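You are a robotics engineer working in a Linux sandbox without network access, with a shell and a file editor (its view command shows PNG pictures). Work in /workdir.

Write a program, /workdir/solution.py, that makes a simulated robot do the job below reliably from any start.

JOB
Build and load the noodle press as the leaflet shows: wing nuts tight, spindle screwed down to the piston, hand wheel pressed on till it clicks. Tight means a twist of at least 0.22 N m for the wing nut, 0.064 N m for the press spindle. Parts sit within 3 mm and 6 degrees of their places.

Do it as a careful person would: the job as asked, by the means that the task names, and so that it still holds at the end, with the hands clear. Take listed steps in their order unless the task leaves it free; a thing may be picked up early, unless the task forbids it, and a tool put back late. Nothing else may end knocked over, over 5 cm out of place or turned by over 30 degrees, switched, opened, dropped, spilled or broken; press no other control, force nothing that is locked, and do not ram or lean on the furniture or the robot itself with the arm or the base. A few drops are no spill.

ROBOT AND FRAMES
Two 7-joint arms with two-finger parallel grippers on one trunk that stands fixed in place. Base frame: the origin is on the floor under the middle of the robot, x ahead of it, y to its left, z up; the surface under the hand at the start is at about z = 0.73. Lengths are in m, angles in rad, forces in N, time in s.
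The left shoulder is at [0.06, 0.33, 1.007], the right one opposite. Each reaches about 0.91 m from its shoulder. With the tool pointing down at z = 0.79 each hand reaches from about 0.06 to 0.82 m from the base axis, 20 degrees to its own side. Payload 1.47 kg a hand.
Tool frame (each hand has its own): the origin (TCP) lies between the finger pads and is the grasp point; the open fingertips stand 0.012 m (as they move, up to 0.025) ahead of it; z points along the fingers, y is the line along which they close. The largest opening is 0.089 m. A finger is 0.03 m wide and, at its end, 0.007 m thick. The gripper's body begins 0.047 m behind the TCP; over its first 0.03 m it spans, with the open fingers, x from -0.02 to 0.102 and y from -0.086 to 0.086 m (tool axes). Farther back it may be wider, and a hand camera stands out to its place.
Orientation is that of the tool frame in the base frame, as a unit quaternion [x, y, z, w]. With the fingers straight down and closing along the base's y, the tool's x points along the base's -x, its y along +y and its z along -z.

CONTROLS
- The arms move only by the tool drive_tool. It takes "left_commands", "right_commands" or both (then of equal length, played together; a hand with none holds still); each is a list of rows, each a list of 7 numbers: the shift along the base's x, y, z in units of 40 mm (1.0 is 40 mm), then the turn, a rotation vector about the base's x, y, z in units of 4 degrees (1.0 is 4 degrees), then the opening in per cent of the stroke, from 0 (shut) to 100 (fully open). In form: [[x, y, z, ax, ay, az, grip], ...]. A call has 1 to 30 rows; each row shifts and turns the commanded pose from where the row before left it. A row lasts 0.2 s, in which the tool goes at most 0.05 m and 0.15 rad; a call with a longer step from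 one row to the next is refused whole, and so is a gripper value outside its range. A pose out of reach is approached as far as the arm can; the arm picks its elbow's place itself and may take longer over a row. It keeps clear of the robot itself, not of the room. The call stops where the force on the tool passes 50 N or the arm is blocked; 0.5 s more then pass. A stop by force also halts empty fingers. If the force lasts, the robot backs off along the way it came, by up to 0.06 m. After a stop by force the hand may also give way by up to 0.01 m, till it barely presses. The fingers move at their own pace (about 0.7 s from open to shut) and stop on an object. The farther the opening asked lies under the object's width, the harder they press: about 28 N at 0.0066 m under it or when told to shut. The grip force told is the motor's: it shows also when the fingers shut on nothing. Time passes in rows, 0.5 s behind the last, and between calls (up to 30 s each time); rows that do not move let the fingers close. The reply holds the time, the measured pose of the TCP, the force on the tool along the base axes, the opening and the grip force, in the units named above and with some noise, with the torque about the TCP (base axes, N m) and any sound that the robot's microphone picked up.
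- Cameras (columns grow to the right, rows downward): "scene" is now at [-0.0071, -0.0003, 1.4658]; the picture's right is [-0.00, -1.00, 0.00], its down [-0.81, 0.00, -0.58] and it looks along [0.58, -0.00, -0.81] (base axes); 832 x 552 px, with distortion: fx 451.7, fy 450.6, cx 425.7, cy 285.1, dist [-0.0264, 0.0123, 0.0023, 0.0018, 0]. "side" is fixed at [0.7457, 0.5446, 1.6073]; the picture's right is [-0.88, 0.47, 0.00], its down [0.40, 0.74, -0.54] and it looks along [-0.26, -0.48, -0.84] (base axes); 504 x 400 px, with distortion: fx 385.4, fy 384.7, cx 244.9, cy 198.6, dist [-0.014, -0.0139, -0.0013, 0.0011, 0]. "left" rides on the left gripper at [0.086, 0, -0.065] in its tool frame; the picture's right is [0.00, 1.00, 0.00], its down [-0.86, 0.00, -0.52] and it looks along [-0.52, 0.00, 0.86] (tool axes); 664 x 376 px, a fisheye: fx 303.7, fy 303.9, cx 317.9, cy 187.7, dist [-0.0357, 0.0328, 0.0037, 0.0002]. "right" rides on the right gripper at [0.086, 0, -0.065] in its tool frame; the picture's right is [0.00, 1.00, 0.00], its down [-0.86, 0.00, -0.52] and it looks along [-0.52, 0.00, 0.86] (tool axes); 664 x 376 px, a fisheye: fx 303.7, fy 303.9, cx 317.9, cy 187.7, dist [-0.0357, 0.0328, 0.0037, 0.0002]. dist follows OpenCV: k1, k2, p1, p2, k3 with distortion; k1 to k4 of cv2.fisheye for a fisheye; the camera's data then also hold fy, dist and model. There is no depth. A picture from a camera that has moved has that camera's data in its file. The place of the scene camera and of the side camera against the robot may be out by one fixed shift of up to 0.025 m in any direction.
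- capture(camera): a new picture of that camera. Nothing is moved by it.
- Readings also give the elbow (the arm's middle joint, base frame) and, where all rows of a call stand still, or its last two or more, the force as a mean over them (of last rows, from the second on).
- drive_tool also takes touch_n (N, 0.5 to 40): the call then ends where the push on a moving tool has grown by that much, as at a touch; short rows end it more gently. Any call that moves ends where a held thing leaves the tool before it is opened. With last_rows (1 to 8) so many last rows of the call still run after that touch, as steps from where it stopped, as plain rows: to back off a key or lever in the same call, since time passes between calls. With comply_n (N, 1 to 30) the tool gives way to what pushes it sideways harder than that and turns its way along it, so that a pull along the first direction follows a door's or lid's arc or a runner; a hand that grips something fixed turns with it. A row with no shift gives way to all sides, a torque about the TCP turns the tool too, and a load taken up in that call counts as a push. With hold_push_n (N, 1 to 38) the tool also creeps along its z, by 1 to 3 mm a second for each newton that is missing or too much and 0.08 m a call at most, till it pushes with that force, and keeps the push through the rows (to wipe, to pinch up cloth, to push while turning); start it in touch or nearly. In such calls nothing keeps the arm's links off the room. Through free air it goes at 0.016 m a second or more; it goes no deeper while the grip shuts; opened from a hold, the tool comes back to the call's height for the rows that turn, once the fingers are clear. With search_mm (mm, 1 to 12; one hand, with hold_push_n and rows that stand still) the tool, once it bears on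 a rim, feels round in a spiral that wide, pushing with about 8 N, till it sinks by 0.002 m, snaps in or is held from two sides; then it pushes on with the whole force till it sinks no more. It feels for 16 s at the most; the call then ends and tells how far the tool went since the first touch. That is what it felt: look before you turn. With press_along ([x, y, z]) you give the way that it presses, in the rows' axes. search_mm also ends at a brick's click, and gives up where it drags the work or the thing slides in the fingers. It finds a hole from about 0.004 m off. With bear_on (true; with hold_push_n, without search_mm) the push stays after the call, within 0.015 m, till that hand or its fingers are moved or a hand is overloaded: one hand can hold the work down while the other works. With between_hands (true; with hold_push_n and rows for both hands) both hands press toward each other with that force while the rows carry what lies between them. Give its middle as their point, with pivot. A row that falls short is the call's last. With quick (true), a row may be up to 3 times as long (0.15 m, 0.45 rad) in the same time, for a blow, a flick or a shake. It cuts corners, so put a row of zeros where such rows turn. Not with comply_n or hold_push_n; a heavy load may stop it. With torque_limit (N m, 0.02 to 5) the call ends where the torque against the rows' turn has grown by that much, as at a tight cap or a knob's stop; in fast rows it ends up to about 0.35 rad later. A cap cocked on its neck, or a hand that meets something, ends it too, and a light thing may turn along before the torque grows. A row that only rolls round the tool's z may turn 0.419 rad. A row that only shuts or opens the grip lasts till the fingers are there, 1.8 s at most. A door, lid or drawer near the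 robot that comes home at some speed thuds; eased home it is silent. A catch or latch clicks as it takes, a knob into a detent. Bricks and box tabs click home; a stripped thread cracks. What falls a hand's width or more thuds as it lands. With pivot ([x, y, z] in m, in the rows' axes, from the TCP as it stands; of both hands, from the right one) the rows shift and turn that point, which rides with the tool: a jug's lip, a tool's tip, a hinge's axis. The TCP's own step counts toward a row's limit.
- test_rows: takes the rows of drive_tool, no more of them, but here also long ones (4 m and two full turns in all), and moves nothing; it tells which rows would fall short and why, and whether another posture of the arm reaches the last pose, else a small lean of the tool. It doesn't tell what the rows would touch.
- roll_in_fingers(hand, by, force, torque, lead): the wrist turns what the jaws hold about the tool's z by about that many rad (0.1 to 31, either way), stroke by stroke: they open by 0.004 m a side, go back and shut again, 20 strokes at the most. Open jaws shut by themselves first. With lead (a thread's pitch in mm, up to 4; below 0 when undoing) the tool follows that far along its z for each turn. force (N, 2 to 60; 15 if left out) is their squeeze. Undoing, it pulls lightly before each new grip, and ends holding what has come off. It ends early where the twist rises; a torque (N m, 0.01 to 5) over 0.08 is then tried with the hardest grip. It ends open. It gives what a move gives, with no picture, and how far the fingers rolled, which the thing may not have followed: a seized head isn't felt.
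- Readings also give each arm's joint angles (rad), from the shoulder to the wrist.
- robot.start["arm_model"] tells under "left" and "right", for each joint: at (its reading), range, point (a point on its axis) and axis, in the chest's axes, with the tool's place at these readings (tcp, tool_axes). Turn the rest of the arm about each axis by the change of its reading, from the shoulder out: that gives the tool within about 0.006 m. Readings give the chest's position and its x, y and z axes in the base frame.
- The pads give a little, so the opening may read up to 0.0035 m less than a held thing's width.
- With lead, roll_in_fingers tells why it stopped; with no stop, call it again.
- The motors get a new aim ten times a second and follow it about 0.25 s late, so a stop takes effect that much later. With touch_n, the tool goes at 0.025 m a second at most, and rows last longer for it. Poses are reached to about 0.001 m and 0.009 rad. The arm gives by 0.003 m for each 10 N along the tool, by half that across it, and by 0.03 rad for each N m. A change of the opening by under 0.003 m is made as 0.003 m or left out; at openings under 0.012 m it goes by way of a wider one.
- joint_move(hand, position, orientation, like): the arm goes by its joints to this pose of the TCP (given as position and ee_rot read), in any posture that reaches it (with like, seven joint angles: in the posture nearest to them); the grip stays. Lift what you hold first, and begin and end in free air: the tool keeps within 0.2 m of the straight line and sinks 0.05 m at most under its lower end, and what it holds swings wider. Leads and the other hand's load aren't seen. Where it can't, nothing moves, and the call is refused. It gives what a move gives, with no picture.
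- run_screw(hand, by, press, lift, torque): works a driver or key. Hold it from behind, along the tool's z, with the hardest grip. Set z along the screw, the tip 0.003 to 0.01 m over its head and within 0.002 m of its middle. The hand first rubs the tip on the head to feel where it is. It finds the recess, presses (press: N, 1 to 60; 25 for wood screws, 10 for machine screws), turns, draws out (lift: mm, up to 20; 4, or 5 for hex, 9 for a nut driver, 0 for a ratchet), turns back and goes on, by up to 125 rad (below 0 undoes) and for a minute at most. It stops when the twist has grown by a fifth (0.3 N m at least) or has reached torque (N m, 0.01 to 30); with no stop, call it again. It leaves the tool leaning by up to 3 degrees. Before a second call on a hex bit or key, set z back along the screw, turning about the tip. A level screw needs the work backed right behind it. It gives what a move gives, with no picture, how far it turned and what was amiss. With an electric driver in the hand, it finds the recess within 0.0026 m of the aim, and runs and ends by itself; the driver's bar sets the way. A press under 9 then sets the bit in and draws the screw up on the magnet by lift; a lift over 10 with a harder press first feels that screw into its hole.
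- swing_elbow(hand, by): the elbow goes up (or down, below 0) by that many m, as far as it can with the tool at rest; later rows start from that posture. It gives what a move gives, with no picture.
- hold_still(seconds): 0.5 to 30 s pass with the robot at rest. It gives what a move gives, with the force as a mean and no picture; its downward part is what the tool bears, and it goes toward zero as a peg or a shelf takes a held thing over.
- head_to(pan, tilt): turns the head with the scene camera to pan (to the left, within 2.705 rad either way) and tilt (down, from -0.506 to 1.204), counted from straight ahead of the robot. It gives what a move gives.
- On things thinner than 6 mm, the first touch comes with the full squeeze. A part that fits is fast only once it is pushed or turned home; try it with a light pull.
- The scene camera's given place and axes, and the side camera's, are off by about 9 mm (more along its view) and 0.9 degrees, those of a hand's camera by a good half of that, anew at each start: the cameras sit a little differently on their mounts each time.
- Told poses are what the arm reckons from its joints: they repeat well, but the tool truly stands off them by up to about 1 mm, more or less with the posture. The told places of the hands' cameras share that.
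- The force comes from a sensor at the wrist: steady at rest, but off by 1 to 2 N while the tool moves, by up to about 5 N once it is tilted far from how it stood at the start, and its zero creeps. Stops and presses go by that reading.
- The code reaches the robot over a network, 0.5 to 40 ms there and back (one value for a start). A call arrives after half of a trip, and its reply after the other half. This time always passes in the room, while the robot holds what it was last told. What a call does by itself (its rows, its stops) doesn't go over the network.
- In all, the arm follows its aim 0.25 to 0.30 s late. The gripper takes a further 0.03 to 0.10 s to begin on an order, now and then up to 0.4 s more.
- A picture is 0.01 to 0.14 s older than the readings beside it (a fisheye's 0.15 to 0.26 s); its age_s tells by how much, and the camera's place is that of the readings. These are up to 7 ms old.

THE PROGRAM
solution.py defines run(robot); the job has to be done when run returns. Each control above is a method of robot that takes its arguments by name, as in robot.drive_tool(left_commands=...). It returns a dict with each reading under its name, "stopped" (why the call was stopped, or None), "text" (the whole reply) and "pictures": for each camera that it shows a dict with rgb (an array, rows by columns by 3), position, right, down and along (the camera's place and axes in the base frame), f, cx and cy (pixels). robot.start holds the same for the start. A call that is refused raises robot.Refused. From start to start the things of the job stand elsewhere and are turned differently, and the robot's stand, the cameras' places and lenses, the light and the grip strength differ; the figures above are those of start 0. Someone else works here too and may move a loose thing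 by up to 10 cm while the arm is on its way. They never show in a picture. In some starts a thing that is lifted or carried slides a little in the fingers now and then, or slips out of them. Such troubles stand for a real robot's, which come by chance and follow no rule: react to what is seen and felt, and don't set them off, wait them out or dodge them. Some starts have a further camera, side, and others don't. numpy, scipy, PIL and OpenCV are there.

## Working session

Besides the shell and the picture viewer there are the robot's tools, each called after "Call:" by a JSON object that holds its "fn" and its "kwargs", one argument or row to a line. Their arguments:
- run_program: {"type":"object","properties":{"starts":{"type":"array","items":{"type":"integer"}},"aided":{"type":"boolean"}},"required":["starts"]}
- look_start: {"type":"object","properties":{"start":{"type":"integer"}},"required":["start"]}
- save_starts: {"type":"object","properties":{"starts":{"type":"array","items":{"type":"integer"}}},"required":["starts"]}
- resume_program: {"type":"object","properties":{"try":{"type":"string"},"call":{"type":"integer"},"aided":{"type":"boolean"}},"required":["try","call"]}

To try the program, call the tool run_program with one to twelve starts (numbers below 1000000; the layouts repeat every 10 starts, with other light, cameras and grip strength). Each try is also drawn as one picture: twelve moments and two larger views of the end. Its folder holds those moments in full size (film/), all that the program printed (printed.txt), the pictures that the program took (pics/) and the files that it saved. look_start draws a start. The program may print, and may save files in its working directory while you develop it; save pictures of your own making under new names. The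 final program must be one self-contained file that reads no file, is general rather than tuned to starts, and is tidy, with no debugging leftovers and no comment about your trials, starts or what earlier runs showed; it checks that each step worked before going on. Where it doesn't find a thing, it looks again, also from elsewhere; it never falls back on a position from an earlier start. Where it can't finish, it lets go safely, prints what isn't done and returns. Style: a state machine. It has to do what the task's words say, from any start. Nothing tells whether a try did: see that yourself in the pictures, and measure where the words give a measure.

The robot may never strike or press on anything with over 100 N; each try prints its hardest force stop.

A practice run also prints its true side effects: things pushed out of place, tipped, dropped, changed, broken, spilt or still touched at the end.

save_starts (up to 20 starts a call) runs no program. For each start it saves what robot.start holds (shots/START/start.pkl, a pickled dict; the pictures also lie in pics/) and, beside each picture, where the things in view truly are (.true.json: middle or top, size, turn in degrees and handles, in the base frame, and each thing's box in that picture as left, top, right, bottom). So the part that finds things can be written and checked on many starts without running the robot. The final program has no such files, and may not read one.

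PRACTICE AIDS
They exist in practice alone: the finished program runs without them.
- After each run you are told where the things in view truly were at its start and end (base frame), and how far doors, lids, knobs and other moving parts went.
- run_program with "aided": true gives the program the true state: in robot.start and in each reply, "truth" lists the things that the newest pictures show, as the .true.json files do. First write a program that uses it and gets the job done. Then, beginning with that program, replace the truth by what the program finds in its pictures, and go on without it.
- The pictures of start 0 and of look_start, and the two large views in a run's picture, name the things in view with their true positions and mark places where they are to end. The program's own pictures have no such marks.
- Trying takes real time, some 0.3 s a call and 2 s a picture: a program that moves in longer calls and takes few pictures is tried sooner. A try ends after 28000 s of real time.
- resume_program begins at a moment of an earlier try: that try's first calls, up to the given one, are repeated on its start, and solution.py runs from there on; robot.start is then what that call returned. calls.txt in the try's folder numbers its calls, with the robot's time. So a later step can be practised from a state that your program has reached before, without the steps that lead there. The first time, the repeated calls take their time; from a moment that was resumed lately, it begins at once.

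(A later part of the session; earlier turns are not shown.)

```bash
cd /workdir && cat src/60_arm.py src/70_plan.py
```

```text
# ---------------------------------------------------------------- the arms

ARM_SPAN = 0.640
WRIST_RANGE = np.radians(155)


class Trouble(Exception):
    """Something did not go as planned; the job takes stock and tries again."""


def pointing(position, heading, lean=0.0, roll=0.0):
    """A tool pose: the camera toward the heading, the gripper leaning toward the camera and rolled sideways."""
    return frame(position) @ turn("ZYX", heading, lean, 180 + roll)


def line(start, goal, step, turn_step=0.12):
    """The poses along the shortest way from the start to the goal, the start left out."""
    twist = np.r_[goal[:3, 3] - start[:3, 3], Rotation.from_matrix(goal[:3, :3] @ start[:3, :3].T).as_rotvec()]
    count = int(max(np.linalg.norm(twist[:3]) / step, np.linalg.norm(twist[3:]) / turn_step)) + 1
    return [twisted(start, twist * (k + 1) / count) for k in range(count)]


class Arm:
    def __init__(self, robot, name, side):
        self.robot, self.name, self.side = robot, name, side
        self.shoulder = np.array([0.06, 0.33 * side, 1.007])
        self.mount = np.eye(4)
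        self.opening = FULL_OPENING
        self.read(robot.start)
        self.aim = self.pose

    def read(self, reply):
        self.reply = reply
        self.pose = frame(reply[f"{self.name}_position"], Rotation.from_quat(reply[f"{self.name}_ee_rot"]).as_matrix())
        self.width = reply[f"{self.name}_width"]
        self.squeeze = reply[f"{self.name}_finger_force"]
        self.force = np.array(reply.get(f"{self.name}_mean force", reply[f"{self.name}_contact_force"]))
        self.torque = np.array(reply[f"{self.name}_torque"])
        self.last_joint = reply[f"{self.name}_joint angles"][6]

    def wrist(self, tools):
        """Where the wrist's middle stands for these tool poses: it sits off the tool's axis, toward the shoulder."""
        along = tools[..., :3, 2]
        flange = tools[..., :3, 3] - 0.247 * along
        inward = self.shoulder - flange
        inward = inward - (inward * along).sum(-1, keepdims=True) * along
        return flange + 0.076 * inward / np.linalg.norm(inward, axis=-1, keepdims=True)

    def stretch(self, tools):
        return np.linalg.norm(self.wrist(tools) - self.shoulder, axis=-1)

    def bearing(self, tools):
        away = tools[..., :3, 3] - 0.247 * tools[..., :3, 2] - self.shoulder
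        return np.arctan2(away[..., 1], away[..., 0])

    def posture(self, tools):
        """Tool poses as position, swing away from straight down and roll of the wrist."""
        along = tools[..., :3, 2]
        axis = np.cross(-UP, along)
        sine = np.linalg.norm(axis, axis=-1, keepdims=True) + 1e-12
        swing = axis / sine * np.arctan2(sine, -along[..., 2:])
        level = Rotation.from_rotvec(-swing).apply(np.array(tools[..., :3, 0]))
        roll = wrapped(np.arctan2(level[..., 1], level[..., 0]) - self.bearing(tools), 2 * np.pi)
        return np.concatenate([tools[..., :3, 3], swing, roll[..., None]], -1)

    def tool_in(self, posture):
        swung = frame(posture[:3], Rotation.from_rotvec(posture[3:6]).as_matrix())
        return swung @ pointing((0, 0, 0), np.degrees(posture[6] + self.bearing(swung @ turn("x", 180))))

    def drawn_in(self, tool):
        """The pose, brought toward the shoulder as far as it takes to be in reach."""
        away = (self.wrist(tool) - self.shoulder) * (1, 1, 0)
        return shifted(tool, -1.1 * max(self.stretch(tool) - ARM_SPAN, 0) * away / np.linalg.norm(away))

    def sweep(self, start, goal):
        """The poses from the start to the goal on a way that never winds the wrist past its end."""
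        first, last = self.posture(start), self.posture(goal)
        if gap(start, self.aim) < 0.3 and np.trace(start[:3, :3].T @ self.aim[:3, :3]) > 2.99:
            first[6] = self.side * self.last_joint + wrapped(first[6] - self.side * self.last_joint, 2 * np.pi)
        change = last - first
        turning = np.linalg.norm(change[3:6]) + abs(change[6] + self.bearing(goal) - self.bearing(start))
        count = int(max(np.linalg.norm(change[:3]) / 0.035, turning / 0.125)) + 1
        return [self.drawn_in(self.tool_in(first + change * k / count)) for k in range(1, count)] + [goal]

    def rows(self, poses):
        steps = zip([self.aim, *poses], poses)
        grip = float(np.clip(100 * self.opening / FULL_OPENING, 0, 100))
        return [[*((b[:3, 3] - a[:3, 3]) / 0.04).tolist(),
                 *(Rotation.from_matrix(b[:3, :3] @ a[:3, :3].T).as_rotvec(degrees=True) / 4).tolist(), grip] for a, b in steps]

    def can_follow(self, poses):
        few = [poses[k] for k in np.unique(np.linspace(0, len(poses) - 1, 30).round().astype(int))]
        try:
            reply = self.robot.test_rows(**{f"{self.name}_commands": self.rows(few)})
        except self.robot.Refused:
            return True
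        return "fall short" not in reply["text"]

    def drive(self, poses, **options):
        """Goes through the poses, a row for each; tells why the arm stopped on the way, if it did."""
        for first in range(0, len(poses), 30):
            batch = poses[first:first + 30]
            self.read(self.robot.drive_tool(**{f"{self.name}_commands": self.rows(batch)}, **options))
            self.aim = batch[-1]
            if self.reply["stopped"] or gap(self.aim, self.pose) > 0.012:
                self.aim = self.pose
                return self.reply["stopped"] or "the arm fell short"
        return None

    def follow(self, poses):
        """Goes through the poses in free air and comes to rest."""
        dense = [pose for a, b in zip([self.aim, *poses], poses) for pose in line(a, b, 0.045, 0.14)]
        stopped = self.drive(dense + poses[-1:] * 3)
        if stopped:
            raise Trouble(stopped)
        self.aim = line(self.aim, self.pose, np.inf, np.inf)[0] if gap(self.aim, self.pose) > 0.003 else self.eased()

    def eased(self):
        """The aim, moved part of the way to the reading: the joints' coarse steps average out, a lasting offset does not."""
        turn_off = Rotation.from_matrix(self.pose[:3, :3] @ self.aim[:3, :3].T).as_rotvec()
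        return twisted(self.aim, 0.35 * np.r_[self.pose[:3, 3] - self.aim[:3, 3], turn_off])

    def move(self, goal, step=0.015):
        self.follow(line(self.aim, goal, step, 0.08))

    def feel(self, goal, step, push=3.5):
        """Goes toward the goal until the tool touches something; tells whether it did."""
        stopped = self.drive(line(self.aim, goal, step, 0.03) + [goal], touch_n=push)
        if stopped and "force on the tool" not in stopped:
            raise Trouble(stopped)
        return bool(stopped)

    def with_roll(self, tool, degrees):
        """The pose, turned about the tool's axis till the wrist's roll is that many degrees."""
        return tool @ turn("z", np.degrees(self.posture(tool)[6]) - degrees)

    def roll(self, degrees, pace, **options):
        """Turns the tool about its own axis, by the pace each row; tells why it stopped early, if it did."""
        angles = spaced(0, degrees, pace)[1:]
        stopped = self.drive([self.aim @ turn("z", angle) for angle in (*angles, degrees, degrees, degrees)], **options)
        self.aim = shifted(self.aim, (self.pose - self.aim)[2, 3] * UP * ("hold_push_n" in options))
        return stopped

    def heard(self, sound):
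        return sound in self.reply["text"]

    def set_opening(self, opening):
        self.opening = min(opening, FULL_OPENING)
        self.drive([self.aim] * 3)

    def look(self):
        picture = self.robot.capture(camera=self.name)["pictures"][self.name]
        return View(picture, self.pose, self.width, self.mount)


# ---------------------------------------------------------------- grasps

@dataclass(frozen=True)
class Patch:
    """Where the pads may press on a part: a rectangle across the closing line, in the part's frame turned by the yaw."""
    width: float
    zs: tuple
    xs: tuple = (0.0, 0.0)
    y: float = 0.0
    yaw: float = 0.0
    roll: float = 0.0
    cost: float = 0.0


@dataclass(frozen=True, eq=False)
class Grasp:
    pose: np.ndarray
    width: float
    cost: float

    @property
    def coaxial(self):
        return self.pose[2, 2] < -0.999 and np.linalg.norm(self.pose[:2, 3]) < 0.001


def bar_patches(nearest, rolls):
    return [Patch(0.021, (0.002, EYE), (x - 0.014, x + 0.014), roll=roll, cost=5 * abs(x) + abs(roll) / 25)
            for middle in (nearest, 0.063) for x in (-middle, middle) for roll in rolls]


REVERSIBLE = ("short pillar", "long pillar", "barrel", "dough", "piston", "seal", "yoke")
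DIE_PATCHES = [Patch(0.052, (0.0135, 0.024))]
PATCHES = {
    "bowl": [Patch(0.006, (0.014, 0.029), y=side * 0.0405, roll=-side * 12) for side in SIDES],
    "sieve": [Patch(0.059, (0.005, 0.038))],
    "short pillar": [Patch(0.0246, (0.015, 0.050))],
    "long pillar": [Patch(0.0246, (0.030, 0.070))],
    "yoke": bar_patches(0.047, (0, -15, 15)),
    "bridge": bar_patches(0.034, (0, -12, 12, -22, 22)),
    "brass die": DIE_PATCHES,
    "copper die": DIE_PATCHES,
    "black die": DIE_PATCHES,
    "seal": [Patch(0.040, (-0.001, 0.009))],
    "barrel": [Patch(0.040, (0.015, 0.050))],
    "dough": [Patch(0.032, (0.025, 0.046))],
    "piston": [Patch(0.033, (0.004, 0.024))],
    "wing nut": [Patch(0.018, (0.0015, 0.010)), *[Patch(0.041, (0.009, 0.021), yaw=yaw, cost=0.5) for yaw in (75, 90, 105)]],
    "spindle": [Patch(0.028, (0.052, 0.064)), Patch(0.012, (0.020, 0.048), cost=1.0)],
    "wheel": [Patch(0.058, (0.002, 0.013))],
}


@functools.cache
def grasps(kind):
    """All the ways to hold a part, the surest first. The more of a patch the pads cover, the surer the hold."""
    found, itself = [], Obstacles(SHAPES[kind].skin)
    for patch in PATCHES[kind]:
        spots = np.insert(grid(spaced(*patch.xs, 0.002), spaced(*patch.zs, 0.001)), 1, patch.y, axis=1)
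        leans = np.arange(-112.5, 113, 7.5) if SHAPES[kind].round else np.arange(-52.5, 53, 7.5)
        tall = np.ptp(patch.zs) > 0.025
        for lean, aside, height in itertools.product(leans, [0] if tall else [0, -0.007, 0.007],
                                                     np.arange(*patch.zs, 0.006 if tall else 0.003)):
            deeper = 0.008 * (abs(lean) > 55)
            tips = pointing((np.mean(patch.xs), patch.y, height), 0, lean, patch.roll) @ frame((aside, 0, deeper))
            local = carry(np.linalg.inv(tips), spots)
            covered = spots[(np.abs(local[:, 0]) < 0.0145) & (local[:, 2] < 1e-4) & (local[:, 2] > -0.03)]
            extent = np.ptp(covered[:, 2]) if len(covered) else 0
            pose = turn("z", patch.yaw) @ tips @ frame((0, 0, -fingertip(patch.width)))
            if extent > 0.0055 and itself.room(pose[None], patch.width + 0.005).min() > 0.0005:
                found.append(Grasp(pose, patch.width, patch.cost + 3 * np.exp(-extent / 0.008) + 25 * abs(aside)))
    return sorted(found, key=lambda grasp: grasp.cost)


def alike_poses(kind, pose):
    """The poses in which the part looks the same as in this one."""
    shape, poses = SHAPES[kind], [pose]
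    if kind in REVERSIBLE and tilt_of(pose) > 45:
        poses.append(pose @ frame(shape.high[2] * UP) @ turn("x", 180))
    if shape.round and tilt_of(pose) > 5:
        poses = [pose @ turn("z", np.degrees(np.arctan2(pose[2, 1], pose[2, 0]))) for pose in poses]
    return np.array([pose @ turn("z", yaw) for pose in poses for yaw in range(0, 360, 15 if shape.round else 180)])


# ---------------------------------------------------------------- room to move

ROOMY = 0.025
HOVER = 0.07
GROUND = 0.0012
CRUISING_HEIGHT = TABLE + 0.125


class Obstacles:
    """Points on everything that the hand must keep clear of."""

    def __init__(self, points):
        self.points = points

    def around(self, place, radius=0.25):
        return Obstacles(self.points[(np.abs(self.points - place).max(1) < radius) | (self.points[:, 2] > TABLE + 0.15)])

    def sparse(self):
        cells = np.floor(self.points / 0.012).astype(int) @ (1, 1000, 1000000)
        return Obstacles(self.points[np.unique(cells, return_index=True)[1]])

    def distances(self, shape, poses, most=ROOMY):
        """For each pose of the shape and each of its solids: how far it is at least from the nearest point."""
        local = (self.points - poses[:, None, :3, 3]) @ poses[:, :3, :3]
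        close = np.ones(local.shape[:2], bool)
        for axis in range(3):
            close &= (local[..., axis] > shape.low[axis] - most) & (local[..., axis] < shape.high[axis] + most)
        least, local, counts = np.full((len(poses), len(shape.solids)), most), local[close], close.sum(1)
        if len(local):
            distances = np.column_stack([solid.distance(local) for solid in shape.solids])
            least[counts > 0] = np.minimum.reduceat(distances, (np.cumsum(counts) - counts)[counts > 0]).clip(max=most)
        return least

    def room(self, tools, opening, most=ROOMY):
        """For each tool pose: the room around the fingers, and that around the rest of the hand."""
        distances = self.distances(hand_shape(round(1000 * opening)), tools, most)
        return np.column_stack([distances[:, FINGERS].min(1), np.delete(distances, FINGERS, 1).min(1)])

    def passable(self, tools, opening):
        """A quick test that rules out the tool poses in which the hand is plainly in the way."""
        rooms = np.minimum(self.sparse.room(tools, opening, 0.005), ground_room(tools, opening) - (GROUND, 0.004))
        return (rooms > (0, 0.004)).all(1)

    def forearm_room(self, arm, tool):
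        wrist, tall = arm.wrist(tool), self.sparse.points[self.sparse.points[:, 2] > TABLE + 0.06]
        joints = np.array([carry(tool, (0, 0, -0.2)), carry(tool, (0, 0, -0.26)),
                           *(wrist + share * (arm.shoulder - wrist) for share in (0, 0.1, 0.2, 0.3, 0.4))])
        return min(np.sqrt(((tall[:, None] - joints) ** 2).sum(2).min(initial=1)), joints[:, 2].min() - TABLE) - 0.06


def ground_room(tools, opening):
    """For each tool pose: how high the fingers and the rest of the hand stand over the table."""
    vertices = [solid.vertices for solid in hand_shape(round(1000 * opening)).solids]
    lowest = np.column_stack([(tools[:, 2, :3] @ corners.T).min(1) for corners in vertices]) + tools[:, 2, 3:] - TABLE
    return np.column_stack([lowest[:, FINGERS].min(1), np.delete(lowest, FINGERS, 1).min(1)])


def tightness(fingers, body):
    """The cost of so little room around the hand."""
    if fingers < 0.001 or body < 0.004:
        return np.inf
    return 0.6 * max(1 - fingers / 0.005, 0) ** 2 + 2.5 * max(1 - body / 0.02, 0) ** 2


def strain(arm, tools):
    """The cost of these tool poses for the arm."""
    postures, stretch = arm.posture(tools), arm.stretch(tools)
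    swing, roll = np.degrees(np.linalg.norm(postures[:, 3:6], axis=1)), np.abs(postures[:, 6])
    outward = ((tools[:, :3, 3] - arm.shoulder) * tools[:, :3, 2])[:, :2].sum(1)
    across = np.maximum(-arm.side * tools[:, 1, 3], 0)
    cost = (across + 0.4 * (swing / 45) ** 2 + 1.5 * np.maximum(1 - (ARM_SPAN - stretch) / 0.03, 0) ** 2
            + 0.2 * (roll / WRIST_RANGE) ** 4 + 2 * np.maximum(-outward, 0) + 2 * np.maximum(0.35 - stretch, 0))
    return np.where((stretch < ARM_SPAN) & (stretch > 0.22) & (roll < WRIST_RANGE) & (swing < 80), cost, np.inf)


@dataclass
class Stance:
    """How the hand takes or leaves a part: the part's pose, how wide the fingers stand and how far the part is let fall."""
    cost: float
    part: np.ndarray = None
    opening: float = 0.0
    drop: float = 0.0


@dataclass
class Plan:
    arm: Arm
    thing: Thing
    grasp: Grasp
    take: Stance
    leave: Stance
    seat: "Seat"

    @property
    def cost(self):
        return self.grasp.cost + self.take.cost + self.leave.cost


@dataclass
class Seat:
    """Where a part is to go: the poses it may have there, the height at which it first meets what receives it,
    and how far it may be let slide down the rest of the way."""
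    poses: np.ndarray
    mouth: float
    slide: float = 0.0
    upright_hand: bool = False
    on_press: bool = True


def backed_off(tool, distance):
    return tool @ frame((0, 0, -distance))


class Planner:
    """Chooses the arm and the grasp with which one thing is taken from where it is and left at a seat."""

    def __init__(self, thing, others, clutter):
        self.thing = thing
        self.others = Obstacles(np.vstack([other.skin for other in others]))
        self.near = self.others.around(thing.middle)
        self.itself = Obstacles(thing.skin)
        self.clutter = Obstacles(clutter).around(thing.middle)
        self.poses = alike_poses(thing.kind, thing.pose)
        self.taking = functools.cache(self.taking)

    def cost_to_take(self, arm, tool, width, opening):
        way = np.array([backed_off(tool, distance) for distance in (0, 0.02, 0.045, HOVER)])
        fingers, body = np.vstack([self.near.room(way, opening), self.near.room(way[:1], width),
                                   self.itself.room(way, opening) + (0.001, 0.008)]).min(0)
        unknown = self.clutter.room(way[:1], opening).min()
        return tightness(fingers, min(body, self.near.forearm_room(arm, tool))) + 2 * np.clip(1 - unknown / 0.008, 0, 1)

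    def taking(self, arm, grasp):
        tools = self.poses @ grasp.pose
        costs, best = strain(arm, tools), Stance(np.inf)
        order = np.argsort(costs)[:np.isfinite(costs).sum()]
        for k in order[self.near.passable(tools[order], grasp.width)]:
            for spare in (0.022, 0.012):
                cost, opening = costs[k] + 30 * (0.022 - spare), min(grasp.width + spare, FULL_OPENING)
                if cost < best.cost - 0.05:
                    cost += self.cost_to_take(arm, tools[k], grasp.width, opening)
                    best = min(best, Stance(cost, self.poses[k], opening), key=lambda stance: stance.cost)
        return best

    @staticmethod
    def cost_to_leave(near, arm, tool, width, opening, rise):
        down = np.array([shifted(tool, height * UP) for height in spaced(0, rise, 0.025)])
        away = np.array([backed_off(tool, distance) for distance in (0, 0.02, 0.05)])
        fingers, body = np.vstack([near.room(down, width), near.room(away, opening)]).min(0)
        return tightness(fingers, min(body, near.forearm_room(arm, tool)))

    def leaving(self, arm, grasp, seat, near, budget):
        tools, best = seat.poses @ grasp.pose, Stance(budget)
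        rise = seat.mouth - seat.poses[0, 2, 3] + 0.03
        costs = np.maximum(strain(arm, tools), strain(arm, frame(rise * UP) @ tools))
        opening = min(grasp.width + 0.009, FULL_OPENING)
        drops = np.array([drop for drop in DROPS if drop <= seat.slide])
        order = np.argsort(costs)[:(costs < budget).sum()]
        for k in order[near.passable(frame(drops[-1] * UP) @ tools[order], grasp.width)][:8]:
            raised = np.array([shifted(tools[k], drop * UP) for drop in drops])
            clear = near.passable(raised, grasp.width) if costs[k] < best.cost - 0.05 else []
            for drop, tool in list(zip(drops[clear], raised[clear]))[:3]:
                cost = costs[k] + 30 * drop
                if cost < best.cost - 0.05:
                    cost += self.cost_to_leave(near, arm, tool, grasp.width, opening, rise - drop)
                    best = min(best, Stance(cost, seat.poses[k], opening, drop), key=lambda stance: stance.cost)
        return best

    def plan(self, arms, seat, shunned=(), limit=7.0):
        """The cheapest plan under the limit, or None. Shunned are the pairs of an arm and a grasp that have failed."""
        near, best = self.others.around(seat.poses[0, :3, 3] + 0.05 * UP), None
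        usable = [grasp for grasp in grasps(self.thing.kind) if grasp.coaxial or not seat.upright_hand]
        held = np.array([grasp.pose for grasp in usable])
        options = []
        for arm in arms:
            taking, leaving = (strain(arm, (poses @ held[:, None]).reshape(-1, 4, 4)).reshape(len(held), -1).min(1)
                               for poses in (self.poses, seat.poses))
            options += [(grasp.cost + a + b, b, arm, grasp) for grasp, a, b in zip(usable, taking, leaving)]
        for least, leaving, arm, grasp in sorted(options, key=lambda option: option[0]):
            if least >= limit:
                break
            take = self.taking(arm, grasp)
            if grasp.cost + take.cost + leaving >= limit or (arm, grasp) in shunned:
                continue
            leave = self.leaving(arm, grasp, seat, near, limit - grasp.cost - take.cost)
            if leave.part is not None:
                best = Plan(arm, self.thing, grasp, take, leave, seat)
                limit = 0.9 * best.cost - 0.1
        return best


DROPS = (0.0, 0.003, 0.006, 0.010, 0.014, 0.018, 0.022, 0.026, 0.030, 0.035, 0.040, 0.050, 0.060)


def route(arm, start, goal, obstacles, opening, load=None):
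    """The lowest way from one tool pose to another that leaves room around the hand and its load (shape, pose in hand)."""
    def room(tools):
        tools = np.array(tools)
        carried = obstacles.sparse.distances(load[0], tools @ load[1]).min() if load else ROOMY
        return min(obstacles.sparse.room(tools, opening).min(), ground_room(tools, opening).min(), carried,
                   *(obstacles.forearm_room(arm, tool) for tool in tools))

    wanted, best = min(0.022, room([start, goal]) - 0.002), (-np.inf, None)
    lowest = 0.0 if gap(start, goal) < 0.05 else CRUISING_HEIGHT
    for height in [lowest, *np.arange(CRUISING_HEIGHT + 0.035, 1.1, 0.035)]:
        ends = [arm.drawn_in(shifted(pose, (height - pose[2, 3]) * UP)) if height > pose[2, 3] else pose for pose in (start, goal)]
        poses = line(start, ends[0], 0.03) + ends[:1] + arm.sweep(*ends) + ends[1:] + line(ends[1], goal, 0.03)
        least = room([pose for a, b in zip([start, *poses], poses) for pose in line(a, b, 0.02, 0.1)])
        if least >= wanted:
            return poses
        best = max(best, (least, poses), key=lambda option: option[0])
    if best[0] < min(wanted, 0.006):
        raise Trouble("there is no free way for the hand")
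    return best[1]
```

```bash
cd /workdir && cat src/80_steps.py src/90_job.py
```

```text
# ---------------------------------------------------------------- the leaflet's steps

@dataclass(eq=False)
class Step:
    """One part to put in place. The place and the heights are in the base's frame."""
    kind: str
    x: float
    y: float
    z: float
    mouth: float
    slide: float = 0.0
    receiver: str = "base"
    thing: Thing = None


ROD_TIP = ROD_TOP + 0.003
YOKE_Z = PLATE + 0.050
DIE_TOP = YOKE_Z + 0.024
BARREL_Z = YOKE_Z + 0.018
BARREL_TOP = BARREL_Z + 0.050
PISTON_Z = YOKE_Z + 0.003 + 0.048
BRIDGE_Z = YOKE_Z + EYE + 0.070


def leaflet_steps():
    def in_middle(kind, z, mouth, slide=0.0, receiver="base"):
        return [Step(kind, 0, ROD_Y, z, mouth, slide, receiver)]

    def on_rods(kind, z, slide=0.0):
        return [Step(kind, side * ROD_X, ROD_Y, z, ROD_TIP, slide, "rods") for side in SIDES]

    return [*in_middle("bowl", PLATE, RING_TOP),
            Step("copper die", -DIE_X, DIE_Y, PLATE, RING_TOP),
            Step("black die", DIE_X, DIE_Y, PLATE, RING_TOP),
            *in_middle("sieve", PLATE + 0.003, PLATE + 0.008, 0.0, "bowl"),
            *on_rods("short pillar", PLATE, 0.06),
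            *in_middle("yoke", YOKE_Z, ROD_TIP, 0.01, "rods"),
            *in_middle("brass die", YOKE_Z, YOKE_Z + EYE, 0.003, "yoke"),
            *in_middle("seal", BARREL_Z - 0.004, DIE_TOP, 0.014, "brass die"),
            *in_middle("barrel", BARREL_Z, DIE_TOP, 0.0, "brass die"),
            *in_middle("dough", YOKE_Z + 0.003, BARREL_TOP, 0.04, "barrel"),
            *in_middle("piston", PISTON_Z, BARREL_TOP, 0.01, "barrel"),
            *on_rods("long pillar", YOKE_Z + EYE, 0.02),
            *in_middle("bridge", BRIDGE_Z, ROD_TIP, 0.0, "rods"),
            *on_rods("wing nut", BRIDGE_Z + EYE),
            *in_middle("spindle", PISTON_Z + 0.024, BRIDGE_Z + 0.020, 0.0, "bridge"),
            *in_middle("wheel", PISTON_Z + 0.024 + 0.064, PISTON_Z + 0.024 + 0.075, 0.0, "spindle")]


@dataclass(frozen=True)
class Thread:
    """How a part is screwed home: its height over the seat when the thread catches, the turn of one stroke in degrees,
    the opening that clears the part, the twist that the job asks for and the twist to aim at."""
    catch: float
    stroke: float
    clear: float
    tight: float
    aim: float


THREADS = {"wing nut": Thread(0.010, 180, 0.056, 0.22, 0.32), "spindle": Thread(0.011, 270, 0.044, 0.064, 0.12)}


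# ---------------------------------------------------------------- the job

STOCK = {"base": 1, "stand": 1, "yoke": 1, "bridge": 1, "bowl": 1, "sieve": 1, "brass die": 1, "copper die": 1,
         "black die": 1, "wheel": 1, "seal": 1, "barrel": 1, "long pillar": 2, "short pillar": 2, "piston": 1,
         "dough": 1, "wing nut": 2, "spindle": 1}

# For the left hand, mirrored for the right one: x, y, heading and lean.
LOOKOUTS = [(0.40, 0.22, -160, -10), (0.45, 0.0, -160, -10), (0.62, 0.02, -170, 0), (0.66, 0.28, -150, 0),
            (0.60, 0.15, -90, 0), (0.68, 0.02, -20, -30), (0.72, 0.28, 0, -30), (0.42, 0.22, 0, -25),
            (0.55, 0.32, 80, 0), (0.60, 0.50, 80, 0)]
LOOKOUT_HEIGHT = 0.98
PARKING = (0.30, 0.50, 1.10)
OFFSETS = grid(spaced(-0.004, 0.004, 0.0004), spaced(-0.004, 0.004, 0.0004), [0.0])
PROBES = 14
WOUND_UP = 135
SQUEEZE = {"seal": 0.003, "dough": 0.002}
PATIENCE = 6


class Job:
    """A state machine: each state is a method that returns the next one."""

    def __init__(self, robot):
        self.robot = robot
        self.arms = [Arm(robot, "left", 1), Arm(robot, "right", -1)]
        self.steps = leaflet_steps()
        self.things, self.clutter = [], np.zeros((0, 3))
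        self.done = 0
        self.failures, self.shunned = 0, []
        self.plan, self.direct, self.held, self.views = None, False, None, []

    def run(self, state=None):
        state = state or self.survey
        while state:
            try:
                state = state()
            except (Trouble, self.robot.Refused) as trouble:
                print(f"{self.step.kind}: {trouble}")
                self.failures += 1
                state = self.recover if self.failures < PATIENCE else self.give_up

    # What is known

    @property
    def step(self):
        return self.steps[min(self.done, len(self.steps) - 1)]

    @property
    def placed(self):
        return [step.thing for step in self.steps[:self.done]]

    @property
    def candidates(self):
        """The loose things that would do for this step."""
        return [thing for thing in self.things if thing.kind == self.step.kind and thing not in self.placed and not thing.missing]

    def named(self, kind):
        return next(thing for thing in self.things if thing.kind == kind)

    def besides(self, thing):
        return [other for other in self.things if other is not thing]

    def obstacles(self, thing=None):
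        return Obstacles(np.vstack([np.zeros((1, 3)), *(other.skin for other in self.besides(thing))]))

    def seat_of(self, step):
        base = self.named("base").pose
        place = base @ frame((step.x, step.y, step.z))
        if step.receiver not in ("base", "rods"):
            place[:2, 3] = self.named(step.receiver).pose[:2, 3]
        if step.kind in THREADS:
            place[2, 3] += THREADS[step.kind].catch
        poses = alike_poses("piston" if step.kind in THREADS else step.kind, place)
        return Seat(poses, base[2, 3] + step.mouth, step.slide, upright_hand=step.kind in (*THREADS, "wheel"))

    def take_stock(self, views, area):
        """Checks the loose things in the area against the views, and looks there for those that are missing."""
        for thing in self.things:
            inside = all(low < at < high for at, (low, high) in zip(thing.middle, area))
            if inside and thing.kind not in ("leaflet", "base") and thing not in self.placed and not thing.missing:
                seen = fitted(thing, views, self.things, 0.003)
                thing.missing = seen.score < sure(thing.kind)
                thing.pose = thing.pose if thing.missing else seen.pose
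        chart = Chart(views, area)
        for kind, count in STOCK.items():
            known = [thing for thing in self.things if not thing.missing]
            for new in find(kind, count - sum(thing.kind == kind for thing in known), chart, known):
                lost = [thing for thing in self.things if thing.kind == kind and thing.missing]
                if lost:
                    self.things.remove(min(lost, key=lambda thing: gap(thing.pose, new.pose)))
                self.things.append(new)

    # Moving about

    def travel(self, arm, goal):
        load = (self.plan.thing.shape, self.held) if self.held is not None and arm is self.plan.arm else None
        opening = arm.width if load else max(arm.width, arm.opening)
        arm.follow(route(arm, arm.aim, goal, self.obstacles(self.plan.thing if load else None), opening, load))

    def park(self, arm):
        parking = pointing(np.multiply(PARKING, (1, arm.side, 1)), 30 * arm.side)
        if gap(arm.aim, parking) > 0.02:
            self.travel(arm, parking)

    def make_room_for(self, arm):
        self.park(self.arms[arm is self.arms[0]])

    def looks_from(self, arm, tools):
        self.make_room_for(arm)
        arm.opening, views = FULL_OPENING, []
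        for tool in tools:
            self.travel(arm, tool)
            views.append(arm.look())
        return views

    # States

    def survey(self):
        """Looks the table over with both hands, learns how their cameras sit and finds every part."""
        views = []
        for arm in self.arms:
            own = self.looks_from(arm, [pointing((x, y * arm.side, LOOKOUT_HEIGHT), heading * arm.side, lean)
                                        for x, y, heading, lean in LOOKOUTS])
            arm.mount = mount_from(own)
            for view in own:
                view.pose = view.told @ arm.mount
            views += own
        self.things = self.things or [find_leaflet(views)]
        self.take_stock(views, WORK_AREA)
        self.clutter = find_clutter(views, self.things)
        return self.choose

    def search(self):
        """Looks from all sides at the place where the part was last."""
        place = self.plan.thing.middle
        arm = min(self.arms, key=lambda arm: np.linalg.norm(arm.shoulder - place))
        over = pointing((min(place[0], 0.74), place[1], LOOKOUT_HEIGHT), 0)
        tools = [arm.drawn_in(arm.with_roll(over, roll) @ frame((0.05, 0, 0))) for roll in range(-125, 126, 50)]
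        self.take_stock(self.looks_from(arm, tools), [(at - 0.16, at + 0.16) for at in place[:2]])
        return self.choose if self.candidates else self.survey

    def choose(self):
        """Plans the next move: a part to its seat, or first to a spot where it can be taken better."""
        if self.done == len(self.steps):
            return self.finish
        self.plan = None
        if not self.candidates or not any(thing.kind == "base" for thing in self.things):
            raise Trouble("the part is not to be seen")
        seat = self.seat_of(self.step)
        thing = min(self.candidates, key=lambda thing: gap(thing.pose, seat.poses[0]))
        lifted = thing.skin + 0.012 * UP
        burdens = [other for other in self.besides(thing) if other.kind in PATCHES and other not in self.placed
                   and not other.missing and other.holds(lifted, 0.001).any()]
        planner = Planner(burdens[0] if burdens else thing, self.besides(burdens[0] if burdens else thing), self.clutter)
        self.plan = None if burdens else planner.plan(self.arms, seat, self.shunned, 6.0)
        self.direct = bool(self.plan)
        if thing.kind == "spindle" and not self.plan:
            self.plan = planner.plan(self.arms, replace(seat, upright_hand=False), self.shunned, 6.0)
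        self.plan = self.plan or self.staging(planner)
        if not self.plan:
            raise Trouble("no grasp reaches the part")
        return self.approach

    def staging(self, planner):
        """A plan that sets the thing down on a free spot well within the reach of both hands."""
        thing = planner.thing
        spots = grid(spaced(0.33, 0.62, 0.02), spaced(-0.34, 0.34, 0.02), [TABLE])
        free = cKDTree(np.vstack([planner.others.sparse.points, self.clutter])[:, :2]).query(spots[:, :2])[0]
        far = np.max([np.linalg.norm(spots - arm.shoulder, axis=1) for arm in self.arms], 0)
        costs = np.maximum(far - 0.66, 0) + 0.1 * np.linalg.norm(spots - thing.middle, axis=1) - 2 * np.minimum(free, 0.11)
        resting = frame((0, 0, 0.005)) @ turn("y", 80) if thing.kind == "spindle" else np.eye(4)
        resting[:2, 3] -= carry(resting, thing.shape.middle)[:2]
        for _ in range(6):
            spot = spots[costs.argmin()]
            costs[np.linalg.norm(spots - spot, axis=1) < 0.07] = np.inf
            poses = np.array([standing(*spot, yaw) @ resting for yaw in range(0, 360, 15)])
            poses = poses[planner.others.sparse.distances(thing.shape, poses).min(1) > 0.02]
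            plan = len(poses) and planner.plan(self.arms, Seat(poses, poses[0, 2, 3] + 0.002, on_press=False), self.shunned)
            if plan:
                return plan
        return None

    def approach(self):
        """Brings the open hand near the part and looks whether it still stands there."""
        plan, arm = self.plan, self.plan.arm
        self.make_room_for(arm)
        arm.opening = plan.take.opening
        self.travel(arm, backed_off(plan.take.part @ plan.grasp.pose, HOVER))
        self.views = [arm.look()]
        self.sight_part(0.005)
        return self.take

    def sight_part(self, reach):
        """Finds the part in the newest views and carries the planned grasp over to it."""
        thing, take = self.plan.thing, self.plan.take
        seen = fitted(thing, self.views[-1:] if tilt_of(thing.pose) < 1 else self.views, self.things, reach)
        if seen.score < 0.8 * sure(thing.kind):
            thing.missing = True
            raise Trouble("the part is no longer where it was")
        take.part = seen.pose @ np.linalg.inv(thing.pose) @ take.part
        thing.pose = seen.pose
        return take.part @ self.plan.grasp.pose

    def take(self):
        """Puts the fingers around the part, measures it between them and shuts them."""
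        plan, arm = self.plan, self.plan.arm
        tool = plan.take.part @ plan.grasp.pose
        arm.move(backed_off(tool, 0.045))
        if arm.feel(tool, 0.005):
            self.shunned.append((arm, plan.grasp))
            raise Trouble("the hand met something on its way to the part")
        arm.follow([tool])
        self.views.append(arm.look())
        tool = self.sight_part(0.003)
        if gap(tool, arm.pose) > 0.001:
            arm.move(tool)
        arm.set_opening(plan.grasp.width - SQUEEZE.get(plan.thing.kind, 1.0))
        if abs(arm.width - plan.grasp.width) > 0.005:
            raise Trouble("the fingers did not shut on the part")
        self.held = np.linalg.inv(arm.pose) @ plan.take.part
        self.held[1, 3] = np.linalg.inv(plan.grasp.pose)[1, 3]
        return self.carry

    def carry(self):
        """Lifts the part and brings it over its seat, looking first from the side and then from straight above."""
        plan, arm = self.plan, self.plan.arm
        lifts = np.array([shifted(arm.aim, height * UP) for height in np.arange(0.035, 0.19, 0.01)])
        room = self.obstacles(plan.thing).around(arm.aim[:3, 3]).distances(plan.thing.shape, lifts @ self.held).min(1)
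        arm.move(arm.drawn_in(lifts[np.argmax(room > 0.008)]), 0.008)
        over = shifted(plan.leave.part, (plan.seat.mouth + 0.03 - plan.leave.part[2, 3]) * UP) @ np.linalg.inv(self.held)
        if plan.seat.upright_hand and plan.thing.kind in THREADS:
            over = arm.with_roll(over, WOUND_UP)
            plan.leave.part[:3, :3] = (over @ self.held)[:3, :3]
        aside = -0.03 * over[:3, 0] * (1, 1, 0) / np.linalg.norm(over[:2, 0])
        self.views = []
        for tool in [arm.drawn_in(shifted(over, aside + 0.015 * UP)), over] if plan.seat.on_press else [over]:
            self.travel(arm, tool)
            self.views.append(arm.look())
        return self.align

    def align(self):
        """Measures how the part sits in the fingers and where its seat is, with the same camera."""
        plan = self.plan
        self.measure_hold()
        if plan.seat.on_press:
            for view in self.views:
                view.hide(Thing(plan.thing.kind, view.tool @ self.held))
            self.measure_press()
            seat = self.seat_of(self.step)
            likeness = np.einsum("nij,ij->n", seat.poses[:, :3, :3], plan.leave.part[:3, :3])
            plan.leave.part = seat.poses[likeness.argmax()]
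        return self.insert

    def measure_hold(self):
        """Finds how far the part has slid down between the pads, or swung about their middle."""
        view, plan = self.views[-1], self.plan
        pose, across = view.tool @ self.held, view.tool[:3, 1]
        pads = carry(view.tool, (0, 0, fingertip(plan.grasp.width) - 0.006))
        freedoms = np.array([[*across, 0, 0, 0], [*UP, 0, 0, 0], [*np.cross(across, pose[:3, 3] - pads), *across]])
        seen, score = fit(plan.thing.shape, pose, [view], freedoms, 0.006, held=True)
        self.measured = np.linalg.inv(view.tool) @ seen, score, self.held.copy()
        self.held[1, 3] = self.measured[0][1, 3]
        if gap(seen, pose) > 0.002:
            self.held = self.measured[0]

    def measure_press(self):
        """Finds the base anew, with all that stands on it, and then the part that receives the next one."""
        base, known = self.named("base"), self.besides(self.plan.thing)
        seen = fitted(base, self.views, known, 0.004)
        if seen.score > 0.6 * sure("base"):
            change = seen.pose @ np.linalg.inv(base.pose)
            for thing in (base, *self.placed):
                thing.pose = change @ thing.pose
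        if self.step.receiver == "rods":
            for side in SIDES:
                if self.step.x * side >= 0:
                    fitted(Thing("rod", base.pose @ frame((side * ROD_X, ROD_Y, 0))), self.views, self.placed, 0.002)
        elif self.step.receiver != "base":
            receiver = self.named(self.step.receiver)
            seen = fitted(receiver, self.views, known, 0.002, SLIDING)
            if seen.score > 0.6 * sure(receiver.kind):
                receiver.pose = seen.pose

    def insert(self):
        """Lowers the part by feel; where it stands on the rim of its seat, it is tried a little to the side."""
        plan, arm = self.plan, self.plan.arm
        seated = plan.leave.part @ np.linalg.inv(self.held)
        mouth = plan.seat.mouth - plan.leave.part[2, 3]
        last = plan.leave.drop or -0.003
        belief = 1 / (1 + (OFFSETS ** 2).sum(1) / 0.001 ** 2) ** 2
        for _ in range(PROBES):
            def at(height):
                return shifted(seated, OFFSETS[belief.argmax()] + height * UP)
            arm.move(at(max(mouth, last) + 0.004))
            unloaded = arm.force
            touched = arm.feel(at(max(mouth - 0.008, last)), 0.001)
            if not touched and mouth - 0.008 > last + 0.01:
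                touched = arm.feel(at(last + 0.007), 0.004, 6.0)
            if not touched and mouth - 0.008 > last:
                touched = arm.feel(at(last), 0.001, 5.0)
            reached = (arm.pose - seated)[:3, 3]
            self.height = reached[2]
            if not touched or reached[2] < max(plan.leave.drop + 0.0025, mouth - 0.007) or not plan.seat.on_press:
                if self.direct and plan.thing.kind in THREADS:
                    return self.screw
                return self.press if self.direct and plan.thing.kind == "wheel" else self.release
            if self.direct and plan.thing.kind == "wheel" and reached[2] < mouth - 0.002:
                return self.press
            away = (OFFSETS - reached)[:, :2]
            distance = np.linalg.norm(away, axis=1) + 1e-9
            belief *= 1 - 0.95 * np.exp(-0.5 * (distance / 0.0007) ** 2)
            belief *= np.exp(np.clip(away @ (arm.force - unloaded)[:2] / distance, -1.5, 1.5))
        raise Trouble("the part does not go into its seat")

    def screw(self):
        """Turns the part home stroke by stroke, with a light push, and then twists it tight."""
        plan, arm, thread = self.plan, self.plan.arm, THREADS[self.plan.thing.kind]
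        plan.leave.part = shifted(plan.leave.part, -thread.catch * UP)
        plan.leave.opening = thread.clear
        unloaded, stroke = np.zeros(3), 2 * WOUND_UP
        for k in range(40):
            height = (arm.pose @ self.held - plan.leave.part)[2, 3]
            stopped = arm.roll(stroke, 22 if height > 0.003 else 5, hold_push_n=3, torque_limit=0.6 * thread.aim)
            if stopped:
                break
            lateral = (arm.force - unloaded) * (1, 1, 0) * (k > 0)
            arm.set_opening(thread.clear)
            arm.aim, target = arm.aim, shifted(arm.aim, np.clip(lateral / 8000, -0.0007, 0.0007))
            arm.drive([target])
            stroke = thread.stroke
            arm.roll(-stroke, 22)
            unloaded = arm.force
            if k % 4 == 0:
                fitted(Thing(plan.thing.kind, arm.pose @ self.held), [arm.look()], self.besides(plan.thing), 0.003, UPRIGHT)
            arm.set_opening(0)
        for _ in range(12):
            arm.follow([arm.aim])
            if -arm.torque[2] * -1 > thread.aim:
                break
            arm.roll(3, 1.5)
        return self.release

    def press(self):
        """Presses the wheel onto the spindle's pin till it clicks."""
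        plan, arm = self.plan, self.plan.arm
        for push in (10, 20, 30):
            arm.feel(shifted(arm.aim, -0.012 * UP), 0.001, push)
            if arm.heard("click"):
                break
        return self.release

    def release(self):
        """Lets go, draws the hand back and looks whether the part sits where it should."""
        plan, arm, thing = self.plan, self.plan.arm, self.plan.thing
        thing.pose = arm.pose @ self.held
        if tilt_of(plan.leave.part) < 1:
            thing.pose = standing(*thing.pose[:2, 3], plan.leave.part[2, 3], yaw_of(thing.pose))
        arm.set_opening(plan.leave.opening)
        self.held = None
        arm.move(backed_off(arm.aim, 0.05), 0.008)
        self.views = [arm.look()]
        return self.check

    def check(self):
        thing = self.plan.thing
        seen = fitted(thing, self.views, self.things, 0.003)
        if seen.score > 0.6 * sure(thing.kind):
            thing.pose = seen.pose
        if self.direct:
            self.step.thing = thing
            self.done += 1
            self.failures, self.shunned = 0, []
        return self.choose

    def recover(self):
        """Puts back what the hand still holds, or draws the empty hand back to look for the part."""
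        if not self.plan:
            return self.survey
        plan, arm = self.plan, self.plan.arm
        if self.held is not None and arm.width > plan.grasp.width - 0.005 and arm.squeeze > 1:
            plan.leave, self.direct = replace(plan.take, drop=0.0), False
            plan.seat = Seat(plan.take.part[None], plan.take.part[2, 3] + 0.002, on_press=False)
            return self.carry
        if self.held is not None:
            plan.thing.pose = frame((*(arm.pose @ self.held)[:2, 3], TABLE))
            plan.thing.missing, self.held = True, None
        arm.set_opening(plan.take.opening)
        arm.move(arm.drawn_in(backed_off(arm.aim, 0.05)), 0.008)
        return self.search

    def give_up(self):
        print("Not done:", ", ".join(step.kind for step in self.steps[self.done:]))

    def finish(self):
        for arm in self.arms:
            self.park(arm)


def run(robot):
    Job(robot).run()
```

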